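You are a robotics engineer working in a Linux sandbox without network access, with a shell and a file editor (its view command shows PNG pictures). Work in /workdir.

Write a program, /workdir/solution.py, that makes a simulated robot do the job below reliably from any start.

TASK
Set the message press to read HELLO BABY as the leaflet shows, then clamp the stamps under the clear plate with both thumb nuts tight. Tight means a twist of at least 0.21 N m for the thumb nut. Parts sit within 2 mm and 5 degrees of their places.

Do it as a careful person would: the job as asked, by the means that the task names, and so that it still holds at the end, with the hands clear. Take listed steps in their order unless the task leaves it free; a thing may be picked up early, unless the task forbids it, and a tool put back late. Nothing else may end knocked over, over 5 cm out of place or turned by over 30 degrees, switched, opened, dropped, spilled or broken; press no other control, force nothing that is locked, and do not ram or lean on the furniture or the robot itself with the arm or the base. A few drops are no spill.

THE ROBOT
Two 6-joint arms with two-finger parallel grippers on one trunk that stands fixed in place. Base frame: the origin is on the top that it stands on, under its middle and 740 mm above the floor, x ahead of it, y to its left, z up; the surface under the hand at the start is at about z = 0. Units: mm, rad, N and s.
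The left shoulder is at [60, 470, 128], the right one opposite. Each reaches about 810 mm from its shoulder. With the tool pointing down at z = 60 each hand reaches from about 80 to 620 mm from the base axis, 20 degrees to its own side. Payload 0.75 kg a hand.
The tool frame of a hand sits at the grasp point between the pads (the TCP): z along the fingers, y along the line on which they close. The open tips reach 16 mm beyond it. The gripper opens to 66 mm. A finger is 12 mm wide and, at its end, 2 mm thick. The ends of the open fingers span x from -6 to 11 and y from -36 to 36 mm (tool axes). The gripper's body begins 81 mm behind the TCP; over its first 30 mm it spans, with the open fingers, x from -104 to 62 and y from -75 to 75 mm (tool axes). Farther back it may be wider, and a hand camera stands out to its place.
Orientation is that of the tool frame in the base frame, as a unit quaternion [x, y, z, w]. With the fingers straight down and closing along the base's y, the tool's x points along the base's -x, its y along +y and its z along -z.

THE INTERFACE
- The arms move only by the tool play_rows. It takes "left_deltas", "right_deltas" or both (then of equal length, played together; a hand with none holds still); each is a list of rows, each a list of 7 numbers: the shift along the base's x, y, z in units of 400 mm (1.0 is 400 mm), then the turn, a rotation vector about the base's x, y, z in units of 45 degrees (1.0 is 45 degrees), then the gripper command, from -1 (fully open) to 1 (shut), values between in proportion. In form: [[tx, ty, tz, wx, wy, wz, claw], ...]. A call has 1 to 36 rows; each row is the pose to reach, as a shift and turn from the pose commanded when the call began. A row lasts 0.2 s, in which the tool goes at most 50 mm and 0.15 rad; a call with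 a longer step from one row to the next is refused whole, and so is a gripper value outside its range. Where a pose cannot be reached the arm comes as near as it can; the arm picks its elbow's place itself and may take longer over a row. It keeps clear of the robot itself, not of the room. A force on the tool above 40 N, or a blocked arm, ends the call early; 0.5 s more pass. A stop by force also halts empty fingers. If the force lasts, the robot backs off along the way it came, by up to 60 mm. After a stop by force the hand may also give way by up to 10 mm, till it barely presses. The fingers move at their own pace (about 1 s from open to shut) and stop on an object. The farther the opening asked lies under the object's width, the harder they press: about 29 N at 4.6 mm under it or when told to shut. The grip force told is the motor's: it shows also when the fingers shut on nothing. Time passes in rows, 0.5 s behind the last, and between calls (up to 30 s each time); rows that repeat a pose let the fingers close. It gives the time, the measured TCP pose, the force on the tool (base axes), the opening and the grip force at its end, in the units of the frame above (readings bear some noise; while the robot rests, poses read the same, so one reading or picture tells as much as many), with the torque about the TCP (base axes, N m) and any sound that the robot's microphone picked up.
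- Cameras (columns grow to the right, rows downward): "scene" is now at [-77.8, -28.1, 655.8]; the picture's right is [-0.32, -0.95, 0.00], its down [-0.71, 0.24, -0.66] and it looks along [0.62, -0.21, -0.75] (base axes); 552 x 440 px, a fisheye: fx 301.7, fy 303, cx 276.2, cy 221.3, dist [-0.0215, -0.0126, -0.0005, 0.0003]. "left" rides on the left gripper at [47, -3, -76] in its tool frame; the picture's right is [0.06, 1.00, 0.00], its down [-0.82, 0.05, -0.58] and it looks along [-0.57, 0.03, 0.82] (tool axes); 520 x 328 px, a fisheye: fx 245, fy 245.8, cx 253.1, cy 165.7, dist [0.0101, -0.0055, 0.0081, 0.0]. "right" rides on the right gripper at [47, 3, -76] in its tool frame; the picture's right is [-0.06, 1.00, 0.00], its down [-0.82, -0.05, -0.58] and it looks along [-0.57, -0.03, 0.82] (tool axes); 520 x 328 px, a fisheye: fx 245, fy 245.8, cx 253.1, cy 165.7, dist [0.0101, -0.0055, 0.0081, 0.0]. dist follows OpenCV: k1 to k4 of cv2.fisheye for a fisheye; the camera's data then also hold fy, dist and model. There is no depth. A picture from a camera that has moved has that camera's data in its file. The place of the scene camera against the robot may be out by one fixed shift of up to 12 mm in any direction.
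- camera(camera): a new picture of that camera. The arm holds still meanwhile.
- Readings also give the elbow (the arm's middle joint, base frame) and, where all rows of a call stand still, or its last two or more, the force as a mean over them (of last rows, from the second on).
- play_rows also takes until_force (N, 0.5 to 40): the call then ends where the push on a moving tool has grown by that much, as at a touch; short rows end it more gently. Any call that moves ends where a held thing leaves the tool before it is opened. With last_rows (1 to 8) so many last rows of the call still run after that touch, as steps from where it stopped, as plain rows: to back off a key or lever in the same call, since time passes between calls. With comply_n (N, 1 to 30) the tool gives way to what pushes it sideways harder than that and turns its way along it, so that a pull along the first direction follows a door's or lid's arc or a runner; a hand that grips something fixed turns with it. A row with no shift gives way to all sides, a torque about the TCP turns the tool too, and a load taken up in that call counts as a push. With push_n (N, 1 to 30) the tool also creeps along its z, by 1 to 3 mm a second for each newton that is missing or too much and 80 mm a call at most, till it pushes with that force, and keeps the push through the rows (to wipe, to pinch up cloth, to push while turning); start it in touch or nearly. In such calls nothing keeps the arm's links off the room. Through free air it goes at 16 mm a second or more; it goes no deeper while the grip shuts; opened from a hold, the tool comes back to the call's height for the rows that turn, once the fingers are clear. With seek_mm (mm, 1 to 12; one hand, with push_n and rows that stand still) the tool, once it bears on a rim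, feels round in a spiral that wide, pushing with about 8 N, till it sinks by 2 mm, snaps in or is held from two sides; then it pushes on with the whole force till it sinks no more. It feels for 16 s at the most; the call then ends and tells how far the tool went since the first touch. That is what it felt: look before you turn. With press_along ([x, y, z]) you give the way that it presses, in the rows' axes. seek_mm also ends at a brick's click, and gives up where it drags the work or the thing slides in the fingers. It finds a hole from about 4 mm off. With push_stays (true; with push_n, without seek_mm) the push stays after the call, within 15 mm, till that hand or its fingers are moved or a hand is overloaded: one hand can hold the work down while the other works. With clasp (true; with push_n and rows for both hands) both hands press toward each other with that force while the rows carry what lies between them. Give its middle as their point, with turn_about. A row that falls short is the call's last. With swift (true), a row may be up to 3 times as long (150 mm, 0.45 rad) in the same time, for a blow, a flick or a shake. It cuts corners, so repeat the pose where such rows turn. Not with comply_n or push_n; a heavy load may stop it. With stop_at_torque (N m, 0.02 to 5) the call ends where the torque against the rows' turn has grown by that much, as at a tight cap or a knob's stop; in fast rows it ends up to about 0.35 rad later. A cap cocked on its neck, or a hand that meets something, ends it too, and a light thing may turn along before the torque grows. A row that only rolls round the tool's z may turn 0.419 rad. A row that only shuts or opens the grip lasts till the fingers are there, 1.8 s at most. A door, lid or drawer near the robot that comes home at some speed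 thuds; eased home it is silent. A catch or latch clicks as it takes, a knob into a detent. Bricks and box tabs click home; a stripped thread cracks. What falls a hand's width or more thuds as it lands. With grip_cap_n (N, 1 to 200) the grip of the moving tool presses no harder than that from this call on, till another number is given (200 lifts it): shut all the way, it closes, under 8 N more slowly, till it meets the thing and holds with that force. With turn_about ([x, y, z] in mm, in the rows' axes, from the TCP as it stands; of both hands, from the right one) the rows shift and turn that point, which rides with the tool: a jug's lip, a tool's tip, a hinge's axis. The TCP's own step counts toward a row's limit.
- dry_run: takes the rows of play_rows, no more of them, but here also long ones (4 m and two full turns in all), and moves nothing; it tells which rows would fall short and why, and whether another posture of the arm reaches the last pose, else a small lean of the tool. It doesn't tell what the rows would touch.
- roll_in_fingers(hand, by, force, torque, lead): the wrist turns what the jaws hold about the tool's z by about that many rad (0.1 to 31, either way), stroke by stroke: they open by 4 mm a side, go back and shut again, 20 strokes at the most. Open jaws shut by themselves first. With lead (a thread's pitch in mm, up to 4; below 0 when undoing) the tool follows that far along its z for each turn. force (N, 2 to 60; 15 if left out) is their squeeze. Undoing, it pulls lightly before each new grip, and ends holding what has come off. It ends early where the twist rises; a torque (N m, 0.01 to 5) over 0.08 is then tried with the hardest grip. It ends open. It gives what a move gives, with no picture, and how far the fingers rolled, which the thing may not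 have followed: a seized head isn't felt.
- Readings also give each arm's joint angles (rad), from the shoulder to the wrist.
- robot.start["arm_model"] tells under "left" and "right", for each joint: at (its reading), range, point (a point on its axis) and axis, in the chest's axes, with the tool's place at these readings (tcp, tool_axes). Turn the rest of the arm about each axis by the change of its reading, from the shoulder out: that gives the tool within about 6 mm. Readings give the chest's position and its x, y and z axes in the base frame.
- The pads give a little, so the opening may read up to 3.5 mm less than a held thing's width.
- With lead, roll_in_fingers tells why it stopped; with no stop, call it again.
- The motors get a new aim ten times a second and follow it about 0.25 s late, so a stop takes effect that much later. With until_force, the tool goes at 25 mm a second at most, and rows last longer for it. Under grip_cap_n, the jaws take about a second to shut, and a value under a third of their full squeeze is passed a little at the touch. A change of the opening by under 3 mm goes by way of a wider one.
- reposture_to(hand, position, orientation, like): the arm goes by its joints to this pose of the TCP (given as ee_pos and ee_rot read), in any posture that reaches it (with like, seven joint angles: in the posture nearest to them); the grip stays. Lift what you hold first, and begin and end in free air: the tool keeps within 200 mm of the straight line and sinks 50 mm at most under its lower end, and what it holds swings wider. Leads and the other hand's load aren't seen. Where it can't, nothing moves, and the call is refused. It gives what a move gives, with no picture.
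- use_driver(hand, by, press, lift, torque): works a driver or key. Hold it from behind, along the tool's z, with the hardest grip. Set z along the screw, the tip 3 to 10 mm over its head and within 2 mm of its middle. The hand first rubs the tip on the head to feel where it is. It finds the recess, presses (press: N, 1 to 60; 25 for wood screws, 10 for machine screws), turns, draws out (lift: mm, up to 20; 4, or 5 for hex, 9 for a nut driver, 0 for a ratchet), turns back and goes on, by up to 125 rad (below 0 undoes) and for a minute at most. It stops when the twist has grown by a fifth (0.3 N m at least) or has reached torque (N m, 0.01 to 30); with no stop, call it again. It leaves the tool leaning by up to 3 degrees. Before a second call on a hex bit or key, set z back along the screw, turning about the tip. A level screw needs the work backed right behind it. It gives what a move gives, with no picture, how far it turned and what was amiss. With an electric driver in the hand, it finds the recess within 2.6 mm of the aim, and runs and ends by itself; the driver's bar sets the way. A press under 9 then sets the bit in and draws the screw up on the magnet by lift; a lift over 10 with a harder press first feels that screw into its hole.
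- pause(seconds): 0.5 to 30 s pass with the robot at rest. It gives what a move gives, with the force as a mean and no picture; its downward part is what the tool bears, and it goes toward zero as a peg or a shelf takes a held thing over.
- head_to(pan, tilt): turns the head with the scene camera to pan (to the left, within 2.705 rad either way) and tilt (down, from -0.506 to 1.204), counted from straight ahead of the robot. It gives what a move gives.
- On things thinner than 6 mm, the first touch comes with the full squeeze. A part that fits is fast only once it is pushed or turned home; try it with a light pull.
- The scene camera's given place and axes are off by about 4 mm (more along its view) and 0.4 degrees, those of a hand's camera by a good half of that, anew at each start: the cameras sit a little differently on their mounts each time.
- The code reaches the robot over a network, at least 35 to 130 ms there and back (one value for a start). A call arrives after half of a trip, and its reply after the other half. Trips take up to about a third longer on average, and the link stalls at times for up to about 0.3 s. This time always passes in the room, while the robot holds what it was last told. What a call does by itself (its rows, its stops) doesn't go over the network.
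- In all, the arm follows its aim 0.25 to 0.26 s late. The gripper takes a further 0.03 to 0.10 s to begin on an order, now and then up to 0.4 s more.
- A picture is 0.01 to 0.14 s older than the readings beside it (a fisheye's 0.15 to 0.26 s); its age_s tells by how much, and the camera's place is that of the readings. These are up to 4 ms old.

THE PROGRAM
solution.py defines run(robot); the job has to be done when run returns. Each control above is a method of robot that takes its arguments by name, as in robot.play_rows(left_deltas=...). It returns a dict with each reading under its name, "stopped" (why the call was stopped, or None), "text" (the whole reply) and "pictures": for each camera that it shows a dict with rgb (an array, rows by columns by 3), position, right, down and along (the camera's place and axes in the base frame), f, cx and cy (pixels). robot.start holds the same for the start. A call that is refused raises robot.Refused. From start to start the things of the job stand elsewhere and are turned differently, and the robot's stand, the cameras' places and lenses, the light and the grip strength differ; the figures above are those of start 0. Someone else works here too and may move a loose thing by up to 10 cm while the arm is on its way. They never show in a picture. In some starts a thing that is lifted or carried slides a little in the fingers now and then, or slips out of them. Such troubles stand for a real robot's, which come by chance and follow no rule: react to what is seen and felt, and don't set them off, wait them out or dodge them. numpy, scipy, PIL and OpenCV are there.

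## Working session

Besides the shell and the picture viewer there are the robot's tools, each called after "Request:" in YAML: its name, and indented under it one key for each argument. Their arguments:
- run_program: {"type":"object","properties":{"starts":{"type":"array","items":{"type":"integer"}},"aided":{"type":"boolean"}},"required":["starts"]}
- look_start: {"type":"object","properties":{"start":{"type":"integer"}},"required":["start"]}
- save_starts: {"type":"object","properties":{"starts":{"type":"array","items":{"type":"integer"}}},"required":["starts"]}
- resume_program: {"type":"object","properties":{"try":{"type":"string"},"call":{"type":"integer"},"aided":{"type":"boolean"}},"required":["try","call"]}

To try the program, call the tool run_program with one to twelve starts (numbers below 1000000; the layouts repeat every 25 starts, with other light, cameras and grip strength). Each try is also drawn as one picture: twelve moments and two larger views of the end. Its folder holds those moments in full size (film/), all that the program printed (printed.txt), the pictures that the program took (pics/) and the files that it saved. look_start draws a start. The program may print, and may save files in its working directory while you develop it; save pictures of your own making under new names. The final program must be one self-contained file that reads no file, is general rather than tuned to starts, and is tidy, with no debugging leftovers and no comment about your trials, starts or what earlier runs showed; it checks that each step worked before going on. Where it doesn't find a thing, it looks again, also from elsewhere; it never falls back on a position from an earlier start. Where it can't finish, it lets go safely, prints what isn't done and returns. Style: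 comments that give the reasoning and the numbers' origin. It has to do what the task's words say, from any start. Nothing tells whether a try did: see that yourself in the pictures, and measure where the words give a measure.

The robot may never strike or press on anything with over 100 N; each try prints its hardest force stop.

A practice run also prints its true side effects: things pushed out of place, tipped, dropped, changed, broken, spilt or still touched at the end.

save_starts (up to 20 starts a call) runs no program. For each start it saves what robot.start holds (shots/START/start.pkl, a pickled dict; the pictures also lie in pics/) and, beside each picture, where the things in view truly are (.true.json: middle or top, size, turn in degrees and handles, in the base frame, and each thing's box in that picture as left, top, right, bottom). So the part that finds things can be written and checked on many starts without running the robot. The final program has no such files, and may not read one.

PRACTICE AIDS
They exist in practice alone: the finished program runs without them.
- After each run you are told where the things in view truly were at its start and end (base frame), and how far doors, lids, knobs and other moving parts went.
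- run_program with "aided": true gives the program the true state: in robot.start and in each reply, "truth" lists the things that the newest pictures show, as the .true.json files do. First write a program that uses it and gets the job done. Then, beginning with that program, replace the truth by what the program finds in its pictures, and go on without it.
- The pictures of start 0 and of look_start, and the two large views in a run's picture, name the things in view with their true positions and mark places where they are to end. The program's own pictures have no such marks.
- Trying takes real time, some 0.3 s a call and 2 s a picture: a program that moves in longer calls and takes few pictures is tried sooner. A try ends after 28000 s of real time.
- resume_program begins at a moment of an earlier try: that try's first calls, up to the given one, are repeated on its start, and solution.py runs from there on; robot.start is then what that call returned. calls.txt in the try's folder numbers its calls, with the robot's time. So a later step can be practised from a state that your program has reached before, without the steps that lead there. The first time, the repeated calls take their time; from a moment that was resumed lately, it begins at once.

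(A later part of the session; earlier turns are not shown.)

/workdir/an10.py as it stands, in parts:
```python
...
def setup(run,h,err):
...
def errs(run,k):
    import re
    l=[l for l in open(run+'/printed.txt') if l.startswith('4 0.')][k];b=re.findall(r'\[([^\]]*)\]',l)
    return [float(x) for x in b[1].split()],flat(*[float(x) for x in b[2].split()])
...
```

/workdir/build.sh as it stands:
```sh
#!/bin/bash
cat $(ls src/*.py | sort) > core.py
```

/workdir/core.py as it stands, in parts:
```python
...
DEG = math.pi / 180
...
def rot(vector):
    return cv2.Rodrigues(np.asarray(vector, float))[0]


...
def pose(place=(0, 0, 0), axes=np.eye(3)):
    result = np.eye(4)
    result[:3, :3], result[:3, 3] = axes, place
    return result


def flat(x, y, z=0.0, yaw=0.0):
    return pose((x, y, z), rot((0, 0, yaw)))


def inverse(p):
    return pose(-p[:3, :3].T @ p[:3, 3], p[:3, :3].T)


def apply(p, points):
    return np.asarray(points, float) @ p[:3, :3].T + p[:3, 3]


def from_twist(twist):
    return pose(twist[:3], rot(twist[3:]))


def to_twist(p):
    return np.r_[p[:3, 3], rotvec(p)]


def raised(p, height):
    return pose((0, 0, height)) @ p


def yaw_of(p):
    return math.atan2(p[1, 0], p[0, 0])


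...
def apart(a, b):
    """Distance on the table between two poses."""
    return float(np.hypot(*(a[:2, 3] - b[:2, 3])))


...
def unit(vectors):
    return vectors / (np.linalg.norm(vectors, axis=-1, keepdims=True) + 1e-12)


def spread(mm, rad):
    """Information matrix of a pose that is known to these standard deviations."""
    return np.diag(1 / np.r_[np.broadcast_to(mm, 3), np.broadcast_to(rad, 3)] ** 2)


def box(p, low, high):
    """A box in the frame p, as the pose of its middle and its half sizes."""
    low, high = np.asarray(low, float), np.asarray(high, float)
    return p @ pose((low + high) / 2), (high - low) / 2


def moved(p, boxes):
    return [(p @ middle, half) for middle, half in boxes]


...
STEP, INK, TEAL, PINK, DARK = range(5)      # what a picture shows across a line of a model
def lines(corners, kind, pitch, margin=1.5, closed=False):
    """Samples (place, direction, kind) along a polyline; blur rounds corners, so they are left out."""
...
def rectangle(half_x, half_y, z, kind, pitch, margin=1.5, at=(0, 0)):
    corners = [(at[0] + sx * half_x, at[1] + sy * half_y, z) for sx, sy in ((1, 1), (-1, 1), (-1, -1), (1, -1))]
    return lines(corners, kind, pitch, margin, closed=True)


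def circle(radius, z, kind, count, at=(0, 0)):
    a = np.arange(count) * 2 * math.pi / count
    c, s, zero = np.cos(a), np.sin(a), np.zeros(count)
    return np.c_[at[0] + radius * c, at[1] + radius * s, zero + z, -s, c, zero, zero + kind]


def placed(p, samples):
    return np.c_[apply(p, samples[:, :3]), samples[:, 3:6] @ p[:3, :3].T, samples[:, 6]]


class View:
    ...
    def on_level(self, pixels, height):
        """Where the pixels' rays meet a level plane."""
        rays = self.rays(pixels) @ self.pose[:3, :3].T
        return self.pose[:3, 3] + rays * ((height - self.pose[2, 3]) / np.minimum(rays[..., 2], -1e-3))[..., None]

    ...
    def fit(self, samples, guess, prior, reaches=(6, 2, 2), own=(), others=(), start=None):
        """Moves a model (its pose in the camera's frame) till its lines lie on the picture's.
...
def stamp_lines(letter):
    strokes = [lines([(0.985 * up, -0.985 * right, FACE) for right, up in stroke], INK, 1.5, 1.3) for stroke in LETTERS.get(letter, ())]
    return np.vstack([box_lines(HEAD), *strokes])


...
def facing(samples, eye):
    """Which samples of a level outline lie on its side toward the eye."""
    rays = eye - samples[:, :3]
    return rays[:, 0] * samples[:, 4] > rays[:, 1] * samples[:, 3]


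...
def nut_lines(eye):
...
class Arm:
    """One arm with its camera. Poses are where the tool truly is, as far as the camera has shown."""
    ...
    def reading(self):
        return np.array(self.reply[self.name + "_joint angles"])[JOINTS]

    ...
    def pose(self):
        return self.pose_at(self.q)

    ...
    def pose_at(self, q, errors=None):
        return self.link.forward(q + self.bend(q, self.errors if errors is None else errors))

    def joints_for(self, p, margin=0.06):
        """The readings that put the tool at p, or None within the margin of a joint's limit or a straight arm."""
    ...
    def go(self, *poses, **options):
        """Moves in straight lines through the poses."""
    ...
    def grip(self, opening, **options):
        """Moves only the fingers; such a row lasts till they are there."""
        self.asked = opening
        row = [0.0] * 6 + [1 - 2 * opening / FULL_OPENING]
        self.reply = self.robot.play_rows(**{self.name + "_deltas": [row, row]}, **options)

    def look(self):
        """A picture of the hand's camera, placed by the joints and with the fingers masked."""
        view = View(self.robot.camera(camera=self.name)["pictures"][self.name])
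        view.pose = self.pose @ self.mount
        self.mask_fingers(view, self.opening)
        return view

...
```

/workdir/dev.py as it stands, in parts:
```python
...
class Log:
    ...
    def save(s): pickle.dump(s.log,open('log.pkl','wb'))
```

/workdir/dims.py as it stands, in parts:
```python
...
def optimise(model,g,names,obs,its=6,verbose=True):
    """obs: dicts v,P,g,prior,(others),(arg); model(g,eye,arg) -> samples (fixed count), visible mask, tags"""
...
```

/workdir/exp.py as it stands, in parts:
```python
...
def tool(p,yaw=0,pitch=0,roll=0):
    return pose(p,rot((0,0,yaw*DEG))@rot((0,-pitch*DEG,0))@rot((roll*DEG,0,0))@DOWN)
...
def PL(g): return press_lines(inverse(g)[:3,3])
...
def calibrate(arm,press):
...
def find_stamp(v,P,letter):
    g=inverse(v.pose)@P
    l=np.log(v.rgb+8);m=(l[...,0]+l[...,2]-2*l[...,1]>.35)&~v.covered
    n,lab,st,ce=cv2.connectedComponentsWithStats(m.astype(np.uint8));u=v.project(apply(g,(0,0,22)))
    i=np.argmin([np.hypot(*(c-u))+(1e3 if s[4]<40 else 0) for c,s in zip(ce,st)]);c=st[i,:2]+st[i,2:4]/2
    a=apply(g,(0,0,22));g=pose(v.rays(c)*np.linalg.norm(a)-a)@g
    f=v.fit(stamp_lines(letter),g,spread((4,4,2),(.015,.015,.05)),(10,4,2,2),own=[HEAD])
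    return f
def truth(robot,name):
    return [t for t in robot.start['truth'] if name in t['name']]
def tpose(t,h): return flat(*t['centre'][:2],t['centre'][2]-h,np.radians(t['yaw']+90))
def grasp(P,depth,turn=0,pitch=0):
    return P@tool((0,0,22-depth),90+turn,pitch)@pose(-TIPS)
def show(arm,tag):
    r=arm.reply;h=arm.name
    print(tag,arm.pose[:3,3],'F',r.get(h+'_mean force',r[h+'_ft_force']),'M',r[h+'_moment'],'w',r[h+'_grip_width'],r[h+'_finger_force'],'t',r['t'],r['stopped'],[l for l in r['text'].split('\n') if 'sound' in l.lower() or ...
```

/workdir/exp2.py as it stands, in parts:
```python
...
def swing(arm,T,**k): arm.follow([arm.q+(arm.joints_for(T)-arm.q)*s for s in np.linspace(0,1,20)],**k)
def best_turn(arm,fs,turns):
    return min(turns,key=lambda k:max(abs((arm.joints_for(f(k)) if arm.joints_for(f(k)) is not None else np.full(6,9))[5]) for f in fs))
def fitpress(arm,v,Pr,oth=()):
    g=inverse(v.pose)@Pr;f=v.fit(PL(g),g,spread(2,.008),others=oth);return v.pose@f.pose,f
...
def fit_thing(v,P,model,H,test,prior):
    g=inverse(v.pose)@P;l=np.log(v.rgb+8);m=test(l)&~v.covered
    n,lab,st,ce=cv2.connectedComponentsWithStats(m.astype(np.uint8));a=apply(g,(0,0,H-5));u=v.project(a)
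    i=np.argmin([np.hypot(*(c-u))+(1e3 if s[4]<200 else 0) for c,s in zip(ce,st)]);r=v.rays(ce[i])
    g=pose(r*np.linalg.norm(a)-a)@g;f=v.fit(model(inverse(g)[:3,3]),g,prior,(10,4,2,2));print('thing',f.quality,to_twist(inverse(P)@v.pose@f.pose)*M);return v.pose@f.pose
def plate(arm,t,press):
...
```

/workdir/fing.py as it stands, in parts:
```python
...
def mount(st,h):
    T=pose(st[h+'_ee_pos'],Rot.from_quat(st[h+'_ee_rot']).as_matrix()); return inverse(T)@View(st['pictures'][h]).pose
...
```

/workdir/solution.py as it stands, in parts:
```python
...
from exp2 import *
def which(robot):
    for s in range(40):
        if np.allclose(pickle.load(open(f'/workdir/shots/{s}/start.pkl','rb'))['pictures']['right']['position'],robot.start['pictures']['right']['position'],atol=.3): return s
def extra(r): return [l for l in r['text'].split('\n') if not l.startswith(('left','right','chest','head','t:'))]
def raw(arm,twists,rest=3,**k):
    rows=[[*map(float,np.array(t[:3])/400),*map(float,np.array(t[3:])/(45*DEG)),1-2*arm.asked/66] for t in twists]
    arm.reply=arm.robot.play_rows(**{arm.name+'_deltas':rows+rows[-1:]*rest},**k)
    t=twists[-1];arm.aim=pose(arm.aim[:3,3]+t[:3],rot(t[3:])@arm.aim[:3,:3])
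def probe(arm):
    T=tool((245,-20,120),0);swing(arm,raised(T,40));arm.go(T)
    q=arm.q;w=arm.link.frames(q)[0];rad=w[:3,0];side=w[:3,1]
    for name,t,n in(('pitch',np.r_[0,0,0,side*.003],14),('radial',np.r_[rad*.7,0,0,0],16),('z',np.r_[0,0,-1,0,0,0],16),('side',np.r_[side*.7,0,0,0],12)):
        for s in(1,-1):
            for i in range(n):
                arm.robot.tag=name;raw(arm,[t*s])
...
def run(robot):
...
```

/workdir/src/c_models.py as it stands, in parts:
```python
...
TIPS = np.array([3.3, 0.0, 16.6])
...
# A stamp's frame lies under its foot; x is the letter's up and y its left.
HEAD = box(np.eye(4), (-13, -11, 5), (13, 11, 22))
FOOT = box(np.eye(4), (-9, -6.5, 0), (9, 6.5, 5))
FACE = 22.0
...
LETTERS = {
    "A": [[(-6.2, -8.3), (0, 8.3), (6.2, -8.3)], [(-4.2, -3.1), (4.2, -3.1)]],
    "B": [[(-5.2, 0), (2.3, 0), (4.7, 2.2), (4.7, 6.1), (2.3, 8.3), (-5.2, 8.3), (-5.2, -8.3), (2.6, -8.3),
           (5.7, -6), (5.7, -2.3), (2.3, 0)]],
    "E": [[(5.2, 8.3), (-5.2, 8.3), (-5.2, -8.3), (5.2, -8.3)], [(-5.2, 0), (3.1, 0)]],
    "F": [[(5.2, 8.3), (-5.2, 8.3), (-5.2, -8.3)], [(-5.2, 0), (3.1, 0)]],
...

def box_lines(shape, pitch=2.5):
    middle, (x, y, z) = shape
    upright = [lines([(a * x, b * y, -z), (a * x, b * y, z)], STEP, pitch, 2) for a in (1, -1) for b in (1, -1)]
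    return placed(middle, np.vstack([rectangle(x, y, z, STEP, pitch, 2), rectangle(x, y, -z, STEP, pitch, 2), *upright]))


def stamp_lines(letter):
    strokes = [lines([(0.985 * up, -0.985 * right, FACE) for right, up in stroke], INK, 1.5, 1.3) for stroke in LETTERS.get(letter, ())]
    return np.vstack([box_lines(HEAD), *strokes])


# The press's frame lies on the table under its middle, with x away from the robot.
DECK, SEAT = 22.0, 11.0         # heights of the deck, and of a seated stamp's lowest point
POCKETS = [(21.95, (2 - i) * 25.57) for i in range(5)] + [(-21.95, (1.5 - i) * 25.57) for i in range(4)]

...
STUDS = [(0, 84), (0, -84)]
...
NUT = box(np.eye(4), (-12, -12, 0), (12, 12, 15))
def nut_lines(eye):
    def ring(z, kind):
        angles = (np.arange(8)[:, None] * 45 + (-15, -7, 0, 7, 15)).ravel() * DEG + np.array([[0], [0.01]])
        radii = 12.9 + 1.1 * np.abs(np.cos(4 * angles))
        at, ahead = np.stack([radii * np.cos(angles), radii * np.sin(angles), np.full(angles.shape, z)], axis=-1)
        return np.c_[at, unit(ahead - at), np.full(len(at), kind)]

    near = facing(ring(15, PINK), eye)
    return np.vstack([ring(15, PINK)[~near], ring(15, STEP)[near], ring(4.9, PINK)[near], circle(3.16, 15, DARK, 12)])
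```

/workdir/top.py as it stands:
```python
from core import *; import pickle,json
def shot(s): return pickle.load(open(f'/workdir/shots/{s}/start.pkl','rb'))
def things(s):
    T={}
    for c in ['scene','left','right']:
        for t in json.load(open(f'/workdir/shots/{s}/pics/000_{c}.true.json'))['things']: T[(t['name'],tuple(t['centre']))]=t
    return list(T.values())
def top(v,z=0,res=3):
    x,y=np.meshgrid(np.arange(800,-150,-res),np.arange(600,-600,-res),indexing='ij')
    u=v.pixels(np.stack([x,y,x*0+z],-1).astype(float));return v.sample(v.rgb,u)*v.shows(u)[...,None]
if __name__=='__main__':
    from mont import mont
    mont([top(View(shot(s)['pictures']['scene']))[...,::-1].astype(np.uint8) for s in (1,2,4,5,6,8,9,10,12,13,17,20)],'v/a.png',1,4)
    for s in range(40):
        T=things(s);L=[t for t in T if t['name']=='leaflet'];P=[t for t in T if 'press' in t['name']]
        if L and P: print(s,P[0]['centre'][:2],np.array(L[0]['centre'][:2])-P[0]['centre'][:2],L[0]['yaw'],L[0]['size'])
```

View /workdir/v/a.png

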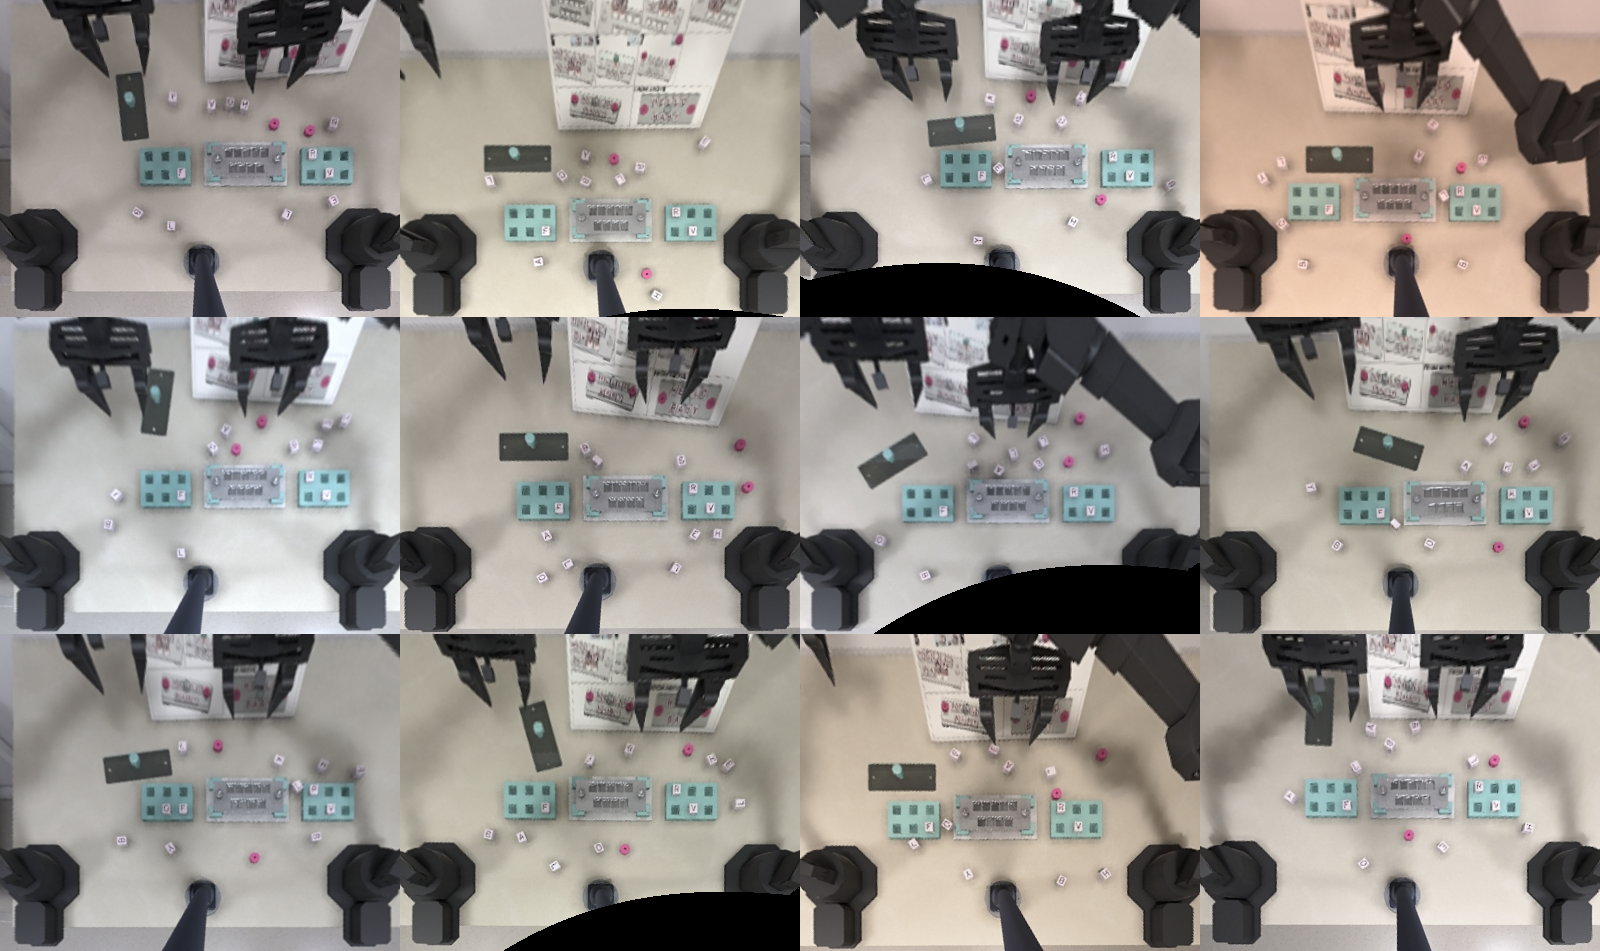

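```bash
cd /workdir; export OMP_NUM_THREADS=1; cat > an11.py <<'E'
from an10 import *; import dims,re
obs=[];show=[]
for run,h,k,letter,slot in(('runs/008_start3','right',0,'H',2),('runs/008_start3','left',1,'B',5),('runs/008_start28','right',0,'H',2),('runs/008_start28','left',1,'B',5),('runs/009_start28','right',0,'H',2)):
    e,P=errs(run,k);arm,V=setup(run,h,e)
    for i,v in enumerate(V[7:]):
        g=inverse(v.pose)@P;seat=flat(*POCKETS[slot],SEAT);T=v.pose@inverse(arm.mount)
        if apart(T,P@seat)>40 or T[2,3]>130: continue
        if letter=='H': fs=[g@seat@flat(0,0,z) for z in(0,6)]
        else: fs=[g@seat@flat(0,0,z) for z in(0,6)]
        f=max((v.fit(stamp_lines(letter),s,spread(2,.02),(10,4,2,2),own=[HEAD]) for s in fs),key=lambda f:f.quality)
        f2=v.fit(PL(g),g,spread(2,.008),others=moved(f.pose,[HEAD]));E=to_twist(inverse(f2.pose@seat)@f.pose)
        if f.quality<.7: continue
        z=6 if 3.4<E[2]<4.7 and np.abs(E[:2]).max()>.9 else 0 if -2.8<E[2]<-.8 else None
        if z is not None:
            G=f2.pose@seat@from_twist(np.r_[E[:2],z,E[3:]]);obs.append(dict(v=v,P=G,g=G,prior=spread((2,2,.2),.02),arg=letter,others=moved(G,[HEAD])));print(run[-6:],h,i,round(f.quality,2),E*M,z)
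def model(g,eye,letter):
    top=rectangle(g['tx'],g['ty'],22,STEP,2.5,2);low=rectangle(g['sx'],g['sy'],g['low'],STEP,2.5,2)
    top=rectangle(13,11,22,STEP,2.5,2);top[:,0]*=g['tx']/13;top[:,1]*=g['ty']/11
    low=rectangle(13,11,5,STEP,2.5,2);low[:,0]*=g['sx']/13;low[:,1]*=g['sy']/11;low[:,2]=g['low']
    up=np.vstack([lines([(a*g['sx'],b*g['sy'],5),(a*g['sx'],b*g['sy'],22)],STEP,2.5,2) for a in(1,-1) for b in(1,-1)])
    ink=stamp_lines(letter);ink=ink[ink[:,6]==INK];ink[:,0]*=g['ix'];ink[:,1]*=g['iy']
    return dims.cat([(top,True),(low,True),(up,True),(ink,True)])
for d in obs: d['others']=moved(d['P'],[box(np.eye(4),(-12.4,-10.4,5.8),(12.4,10.4,21.5))])
g=dims.optimise(model,dict(tx=13,ty=11,sx=13,sy=11,low=5,ix=1,iy=1),['tx','ty','sx','sy','low','ix','iy'],obs)
E
python an11.py
```

```text
start3 right 2 0.84 [ 0.82  1.13  4.61 10.42  4.44 -4.9 ] 6
start3 right 8 0.85 [0.5  2.46 4.53 6.99 5.47 2.79] 6
start3 right 11 0.78 [-2.97 -0.81  4.55  4.39 -0.91  6.75] 6
start3 right 14 0.83 [-0.38  2.67  4.45  4.03  4.33  8.39] 6
start3 right 16 0.81 [-0.11 -1.23  3.62  2.52  0.6   4.98] 6
start3 right 20 0.83 [  0.33   1.58   3.72   7.78 -10.61  -2.22] 6
start3 left 4 0.8 [-0.3  -1.23  3.87 -6.22  4.66  3.06] 6
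start3 left 6 0.83 [-2.17 -0.86  3.61 -3.83  9.55  2.35] 6
start3 left 15 0.81 [  0.01  -1.32   4.59 -10.39   4.92   7.75] 6
start3 left 16 0.8 [  1.57  -0.71   3.93 -14.55  -1.29   7.98] 6
start3 left 17 0.8 [  1.51  -0.68   3.6  -18.67   2.77   6.61] 6
start3 left 18 0.87 [-0.07  1.43 -1.84 24.72  5.06  4.98] 0
tart28 right 3 0.81 [ 0.38 -1.91  3.5   4.06 -6.09 -1.01] 6
tart28 right 10 0.87 [-0.95 -1.29  4.03 10.98 -8.18  0.65] 6
tart28 right 12 0.92 [ 0.01  1.86  3.95 14.11  2.09  4.23] 6
tart28 right 18 0.79 [-0.31  0.65 -1.7  -3.1   5.85  8.41] 0
tart28 left 4 0.79 [ 0.16 -1.21  3.54 -3.43  0.3   4.  ] 6
tart28 left 6 0.79 [-2.39 -0.92  3.53 -8.95  5.91  3.41] 6
tart28 left 8 0.77 [-0.97 -1.47  3.62  0.34  9.83  1.02] 6
tart28 left 9 0.77 [-0.55 -1.2   3.74 -4.37 15.24 -3.09] 6
tart28 left 11 0.83 [-0.56  2.51  4.24 -2.96  0.06  0.2 ] 6
tart28 left 18 0.8 [ -0.34  -0.17  -0.95 -18.79  -1.45   6.97] 0
tart28 right 6 0.73 [ -0.47   0.44  -1.12 -23.15  19.98 -11.13] 0
tart28 right 8 0.76 [  0.04   1.19  -1.76 -15.78   2.35  14.45] 0
tart28 right 10 0.78 [  0.     1.6   -2.27 -25.89   9.25  -9.45] 0
tart28 right 12 0.78 [ 0.15  1.56 -1.92 -5.9   9.02  2.58] 0
tart28 right 16 0.77 [-0.26  0.6  -1.43  1.62  9.14  6.95] 0
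tart28 right 18 0.79 [ -0.02   1.31  -1.78 -10.13  12.72  -7.28] 0
tart28 right 20 0.81 [ 0.12  1.56 -2.09 -6.49 14.3  -5.41] 0
tart28 right 21 0.85 [ 0.16  1.11 -1.68 15.22 13.48 -3.94] 0
{'tx': 12.84, 'ty': 10.76, 'sx': 13.28, 'sy': 10.04, 'low': 2.7, 'ix': 0.98, 'iy': 0.99} 0.71 {0: 0.65, 1: 0.56, 2: 0.61, 3: 0.86}
{'tx': 12.83, 'ty': 10.67, 'sx': 13.3, 'sy': 9.67, 'low': 2.46, 'ix': 0.98, 'iy': 0.99} 0.81 {0: 0.82, 1: 0.62, 2: 0.75, 3: 0.92}
{'tx': 12.83, 'ty': 10.67, 'sx': 13.28, 'sy': 9.68, 'low': 2.49, 'ix': 0.98, 'iy': 0.99} 0.81 {0: 0.82, 1: 0.63, 2: 0.75, 3: 0.92}
```

```bash
cd /workdir; export OMP_NUM_THREADS=1; python - <<'E'
from top import *
seen=set()
for s in (0,3,17):
  for t in things(s):
    k=(t['name'] if 'stamp' not in t['name'] else 's',t['tilt'])
    if k not in seen: seen.add(k);print({a:b for a,b in t.items() if a!='box'})
E
cat > an12.py <<'E'
from an10 import *; import dims
obs=[]
for run,idx in(('runs/009_start53',((5,0),(8,49))),('runs/008_start28',((-11,0),)),('runs/008_start3',((-11,0),))):
    e,P=errs(run,0);arm,V=setup(run,'right',e)
    for i,z in idx:
        v=V[i];l=np.log(v.rgb+8);m=(l[...,0]-l[...,1]>.4)&~v.covered
        n,lab,st,ce=cv2.connectedComponentsWithStats(m.astype(np.uint8));j=1+np.argmax(st[1:,4]);c=v.on_level(ce[j],z+10)
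        g=inverse(v.pose)@flat(c[0],c[1],z)
        f=max([v.fit(nut_lines(inverse(g)[:3,3]),g@flat(0,0,0,a*DEG),spread(3,(.02,.02,.1)),(10,4,2,2)) for a in(0,15,30)],key=lambda f:f.quality)
        W=v.pose@f.pose;print(run,i,round(f.quality,2),W[:3,3],st[j,4])
        G=inverse(v.pose)@pose((0,0,z-W[2,3]))@W;obs.append(dict(v=v,P=f.pose,g=G,prior=spread((4,4,.3),.02)))
def model(g,eye,_):
    def ring(z,kind):
        angles=(np.arange(8)[:,None]*45+(-15,-7,0,7,15)).ravel()*DEG+np.array([[0],[0.01]])
        radii=g['r']+g['a']*np.abs(np.cos(4*angles))
        at,ahead=np.stack([radii*np.cos(angles),radii*np.sin(angles),np.full(angles.shape,z)],axis=-1)
        return np.c_[at,unit(ahead-at),np.full(len(at),kind)]
    near=facing(ring(15,PINK),eye)
    return dims.cat([(ring(g['top'],PINK),~near),(ring(g['top'],STEP),near),(ring(g['low'],PINK),near),(circle(g['h'],g['top'],DARK,12),True)])
g=dims.optimise(model,dict(r=12.9,a=1.1,top=16,low=6,h=3.16),['r','a','low','h'],obs)
E
python an12.py
```

```text
{'name': 'letter b stamp', 'centre': [380.0, 38.0, 11.0], 'size': [22.0, 26.0, 22.0], 'yaw': -23.0, 'tilt': 0, 'foot_top_z': [0.0, 22.0]}
{'name': 'letter o stamp', 'centre': [370.0, -45.0, 12.0], 'size': [22.0, 26.0, 22.0], 'yaw': -19.0, 'tilt': 13, 'foot_top_z': [-1.0, 26.0]}
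{'name': 'letter l stamp', 'centre': [386.0, -210.0, 11.0], 'size': [22.0, 26.0, 22.0], 'yaw': 56.0, 'tilt': 90, 'foot_top_z': [0.0, 22.0]}
{'name': 'clamp plate', 'centre': [250.0, 292.0, 18.0], 'size': [198.0, 78.0, 35.0], 'yaw': -10.0, 'tilt': 0, 'foot_top_z': [0.0, 35.0]}
{'name': 'thumb nut', 'centre': [427.0, -324.0, 8.0], 'size': [28.0, 28.0, 15.0], 'yaw': -52.0, 'tilt': 0, 'foot_top_z': [0.0, 15.0]}
{'name': 'press frame', 'centre': [295.0, -130.0, 28.0], 'size': [200.0, 88.0, 41.0], 'yaw': -90.0, 'tilt': 0, 'foot_top_z': [8.0, 49.0]}
{'name': 'letter o stamp', 'centre': [218.0, 155.0, 12.0], 'size': [22.0, 26.0, 22.0], 'yaw': 142.0, 'tilt': 17, 'foot_top_z': [-1.0, 26.0]}
{'name': 'leaflet', 'centre': [568.0, -3.0, 133.0], 'size': [420.0, 193.0, 265.0], 'yaw': -89.0, 'tilt': 0, 'foot_top_z': [0.0, 265.0]}
runs/009_start53 5 0.91 [  79.09 -172.75    2.75] 2433
runs/009_start53 8 0.89 [244.94 -58.94  50.15] 3589
runs/008_start28 -11 0.92 [ 308.34 -297.97    3.27] 2510
runs/008_start3 -11 0.87 [ 304.1  -290.32    4.69] 1155
{'r': 13.11, 'a': 1.1, 'low': 6.03, 'h': 3.11} 0.85 {0: 0.89, 1: 0.74, 2: 0.86, 3: 0.9}
{'r': 13.15, 'a': 1.1, 'low': 6.04, 'h': 3.12} 0.91 {0: 0.97, 1: 0.86, 2: 0.84, 3: 0.92}
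{'r': 13.16, 'a': 1.09, 'low': 6.04, 'h': 3.12} 0.91 {0: 0.97, 1: 0.87, 2: 0.84, 3: 0.92}
```

```bash
cd /workdir; python - <<'E'
s=open('src/c_models.py').read()
s=s.replace('''def box_lines(shape, pitch=2.5):
    middle, (x, y, z) = shape
    upright = [lines([(a * x, b * y, -z), (a * x, b * y, z)], STEP, pitch, 2) for a in (1, -1) for b in (1, -1)]
    return placed(middle, np.vstack([rectangle(x, y, z, STEP, pitch, 2), rectangle(x, y, -z, STEP, pitch, 2), *upright]))


def stamp_lines(letter):
    strokes = [lines([(0.985 * up, -0.985 * right, FACE) for right, up in stroke], INK, 1.5, 1.3) for stroke in LETTERS.get(letter, ())]
    return np.vstack([box_lines(HEAD), *strokes])
''','''def stamp_lines(letter):
    """The head's edges, which show a little inside its box as they are rounded, and the letter's strokes."""
    x, y = 12.85, 10.75
    corners = [lines([(a * x, b * y, 5), (a * x, b * y, FACE)], STEP, 2.5, 2) for a in (1, -1) for b in (1, -1)]
    strokes = [lines([(0.967 * up, -0.972 * right, FACE) for right, up in stroke], INK, 1.5, 1.3)
               for stroke in LETTERS.get(letter, ())]
    return np.vstack([rectangle(x, y, FACE, STEP, 2.5, 2), rectangle(x, y, 5, STEP, 2.5, 2), *corners, *strokes])
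''')
s=s.replace("HEAD = box(np.eye(4), (-13, -11, 5), (13, 11, 22))","HEAD = box(np.eye(4), (-12.85, -10.75, 5), (12.85, 10.75, 22))")
s=s.replace("radii = 12.9 + 1.1","radii = 13.25 + 1.1").replace("ring(4.9, PINK)","ring(5, PINK)").replace("circle(3.16, 15","circle(3.14, 15")
open('src/c_models.py','w').write(s)
E
./build.sh; cp solution.py x_old9.py; python - <<'E'
s=open('/workdir/x_old9.py').read()
a=s[:s.index('def probe')].replace('def which','def which0')
open('/workdir/solution.py','w').write(a+'''
def tilt_trials(arm,t,letter,press,slot,trials):
    P=tpose(t,11)
    turn=best_turn(arm,[lambda k:grasp(P,9,k),lambda k:grasp(press,9,k)],(0,180))
    G=grasp(P,9,turn);swing(arm,raised(G,110));arm.go(raised(G,25),opening=44)
    v=arm.look();f=find_stamp(v,P,letter);print('stamp',f.quality,(v.pose@f.pose)[:3,3]);P=v.pose@f.pose
    G=grasp(P,8,turn);arm.go(G);arm.grip(0);arm.go(raised(G,60))
    H0=H=inverse(G)@P
    def inhand(v):
        f=v.fit(stamp_lines(letter),inverse(arm.mount)@H0,spread((1,1,2),(.02,.06,.02)),own=[HEAD]);return arm.mount@f.pose
    H=inhand(arm.look())
    seat=lambda Pr:Pr@flat(*POCKETS[slot],SEAT)
    swing(arm,raised(seat(press)@inverse(H),70));Pr=press
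    def measure(tag):
        v=arm.look();H=inhand(v);Pr,f=fitpress(arm,v,press,moved(inverse(arm.mount)@H,[HEAD]))
        e=to_twist(inverse(seat(Pr))@arm.pose@H);print('  ',tag,round(f.quality,2),e*M,(to_twist(inverse(H0)@H)*M)[[1,2,3]],arm.reply[arm.name+'_ft_force']);return H,Pr,e
    rs=np.random.default_rng(slot)
    sx,sy=np.sign(arm.link.shoulder[:2]-seat(press)[:2,3])
    for k in range(trials):
        miss=pose((*rs.uniform(-1.2,1.2,2),0))
        def at(tilt,off,depth): return seat(Pr)@miss@pose((sx*(13.2-.8*off),sy*(11.4-off),11-depth),rot(tilt*DEG*np.array([-sy,sx,0])))@pose((-13*sx,-11*sy,-5))@inverse(H)
        arm.go(at(9,2,-30));arm.go(at(9,2,-18));v=arm.look();H=inhand(v);Pr,f=fitpress(arm,v,press,moved(inverse(arm.mount)@H,[HEAD]));print('trial',k,miss[:2,3],round(f.quality,2))
        arm.go(at(9,2,2.3),touching=True)
        if k%3==0: v=arm.look();h=inhand(v);p,f=fitpress(arm,v,press,moved(inverse(arm.mount)@h,[HEAD]));print('   corner',(apply(inverse(seat(p))@arm.pose@h,(13*sx,11*sy,5))-(13.2*sx,11.4*sy,11))*(-sx,-sy,-1))
        arm.go(at(9,-3.5,3),touching=True,pace=.1)
        if k%3==0: v=arm.look();h=inhand(v);p,f=fitpress(arm,v,press,moved(inverse(arm.mount)@h,[HEAD]));print('   corner',(apply(inverse(seat(p))@arm.pose@h,(13*sx,11*sy,5))-(13.2*sx,11.4*sy,11))*(-sx,-sy,-1))
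        arm.go(at(4.5,-3.5,5),at(0,-2.5,6.5),touching=True,pace=.3);arm.go(at(0,.3,6.5),touching=True)
        measure('end')
        if k<trials-1: arm.go(at(0,.3,-10),touching=True)
    arm.grip(33);arm.go(raised(arm.pose,30));v=arm.look();Pr,f=fitpress(arm,v,press);g=inverse(v.pose)@seat(Pr);f=v.fit(stamp_lines(letter),g,spread(3,.05),own=[HEAD]);print('released',f.quality,to_twist(inverse(g)@f.pose)*M);arm.go(raised(arm.pose,70))
def spin(arm,to,step=.4,**k):
    d=(to-arm.q[5]);n=int(abs(d)/step)+1;z=arm.aim[:3,2]*arm.link.hand
    raw(arm,[np.r_[0,0,0,z*d*(i+1)/n] for i in range(n)],rest=2,**k);arm.q=arm.q.copy();arm.q[5]=to
def nut2(arm,t,press,stud,trials,cap):
    P=flat(*t['centre'][:2],0,np.radians(t['yaw']));gr=lambda P,k:P@tool((0,0,5),k)@pose((0,0,-TIPS[2]))
    k0=best_turn(arm,[lambda k:gr(P,k)],range(0,360,45))
    swing(arm,raised(gr(P,k0),100));arm.go(raised(gr(P,k0),30),opening=46)
    P=fit_thing(arm.look(),P,nut_lines,15,lambda l:l[...,0]-l[...,1]>.4,spread(3,(.015,.015,.08)))
    G=gr(P,k0);arm.go(G);arm.grip(0);show(arm,'nut');arm.go(raised(G,100));H=inverse(G)@P
    def inhand(v):
        g=inverse(arm.mount)@H;f=v.fit(nut_lines(inverse(g)[:3,3]),g,spread(1.5,(.04,.04,.1)));return arm.mount@f.pose
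    H=inhand(arm.look())
    top=lambda Pr:Pr@flat(*STUDS[stud],49)@tool((0,0,0),90)@pose(axes=H[:3,:3])@inverse(H)
    swing(arm,raised(top(press),60));Pr=press;rs=np.random.default_rng(1)
    def measure(tag):
        v=arm.look();h=inhand(v);p,f=fitpress(arm,v,press,moved(inverse(arm.mount)@h,[NUT]));N=inverse(p@flat(*STUDS[stud]))@arm.pose@h
        print('  ',tag,N[:3,3],N[:2,2]*1e3,'in hand',h[:3,3],arm.reply[arm.name+'_ft_force']);return h,p,N[2,3]
    for k in range(trials+4):
        arm.go(raised(top(Pr),25));arm.go(raised(top(Pr),14));H,Pr,z=measure('hover')
        miss=pose((*rs.uniform(-1,1,2)*(k<trials),0));T=miss@top(Pr)
        arm.go(raised(T,-2.5),touching=True);_,_,z=measure('down %s'%miss[:2,3])
        if z>47.6:
            a=np.arange(1,31)*math.pi/5
            raw(arm,[np.r_[r*math.cos(x),r*math.sin(x),0,0,0,0] for x,r in zip(a,1.5+a/a[-1]*4)]+[np.zeros(6)],rest=1);_,_,z=measure('spiral')
        if z<47.6 and k>=trials: break
        arm.go(raised(T,8),touching=True)
    arm.go(raised(T,-5.5),touching=True);measure('seat')
    s=arm.link.hand
    def state(tag):
        r=arm.reply;h=arm.name;print(tag,'t',r['t'],'roll',r[h+'_joint angles'][6],'p',arm.pose_at(arm.reading())[:3,3],'F',r[h+'_ft_force'],'M',r[h+'_moment'],'w',r[h+'_grip_width'],r[h+'_finger_force'],extra(r))
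    for i in range(11):
        spin(arm,s*2.9);state('turned %d'%i)
        if arm.reply[arm.name+'_moment'][2]>.3 or arm.opening<20: break
        arm.grip(38);arm.q=arm.reading();arm.q[5]=s*2.9;arm.aim0=arm.aim
        spin(arm,-s*2.9);v=arm.look();g=inverse(arm.mount)@H
        f=max([v.fit(nut_lines(inverse(g@flat(0,0,0,a*DEG))[:3,3]),g@flat(0,0,0,a*DEG),spread(3,(.04,.04,.1)),(10,4,2,2)) for a in(0,15,30)],key=lambda f:f.quality);h=arm.mount@f.pose
        p,_=fitpress(arm,v,press,moved(f.pose,[NUT]));N=inverse(p@flat(*STUDS[stud]))@arm.pose@h;print('   nut',round(f.quality,2),N[:3,3],round(yaw_of(N)/DEG%45),'in hand',h[:3,3])
        if f.quality<.5: break
        raw(arm,[np.r_[arm.pose[:3,:3]@(h[:3,3]-(0,0,21.5))*.6,0,0,0]],rest=1)
        arm.grip(0,grip_cap_n=cap)
    arm.grip(38);spin(arm,0);arm.look();arm.grip(0,grip_cap_n=200)
    for i in range(14):
        spin(arm,arm.q[5]+s*.02);state('tight')
        if arm.reply[arm.name+'_moment'][2]>.55: break
    arm.grip(40);arm.look();raw(arm,[np.array([0,0,30,0,0,0]),np.array([0,0,60,0,0,0])]);arm.look()
def mast(arm,R):
    for T in(tool((200,-150,100),0,0),tool((170,-130,60),-140,40),tool((70,-200,80),90,-40)):
        if arm.joints_for(T) is None: print('no');continue
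        swing(arm,T);arm.look()
    for yaw in(0,90,180,-90):
      for a,b in(((200,-12,25),(20,-12,25)),((0,-200,25),(0,-20,25)),((-60,-200,25),(-60,-20,25)),((250,-470,25),(100,-470,25))):
        T=tool(a,yaw)
        if arm.joints_for(raised(T,100)) is None: print('no',yaw,a);continue
        swing(arm,raised(T,100));d=np.array(b)-a
        rows=[[*map(float,(d*i/18-(0,0,100))/400),0,0,0,-1] for i in range(19)]
        print(yaw,a,b,[l for l in R.dry_run(right_deltas=rows)['text'].split('\\n')])
    swing(arm,tool((300,-470,230),0))
    for pan,tilt in((0,.75),(.5,1.1),(-.5,1.1)):
        print(extra(R.head_to(pan=pan,tilt=tilt)));R.camera(camera='scene')
def run(robot):
    R=Log(robot);S=int(os.getcwd().split('start')[-1])
    try:
        A={h:Arm(R,h) for h in('left','right')};P0=tpose(truth(robot,'press frame')[0],28)
        A['left'].go(tool((300,470,230),20));arm=A['right']
        if S==7: return mast(arm,R)
        if S in(3,103):
            arm.go(tool((300,-470,230),-20));arm=A['left'];press=calibrate(arm,P0)
            return tilt_trials(arm,[t for t in truth(robot,'letter b') if t['centre'][1]>0][0],'B',press,5,12)
        press=calibrate(arm,P0)
        if S in(28,128): return tilt_trials(arm,truth(robot,'letter h')[0],'H',press,2,12)
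        arm.go(tool((330,-380,200),-20));arm=A['left'];press2=calibrate(arm,P0)
        plate(arm,truth(robot,'clamp plate')[0],press2);swing(arm,tool((330,380,200),20))
        nut2(A['right'],min(truth(robot,'thumb nut'),key=lambda t:t['centre'][0]),press,1,4,8 if S==53 else 14)
    finally: R.save()
''')
E
python -m py_compile solution.py
```

```text
(no output)
```

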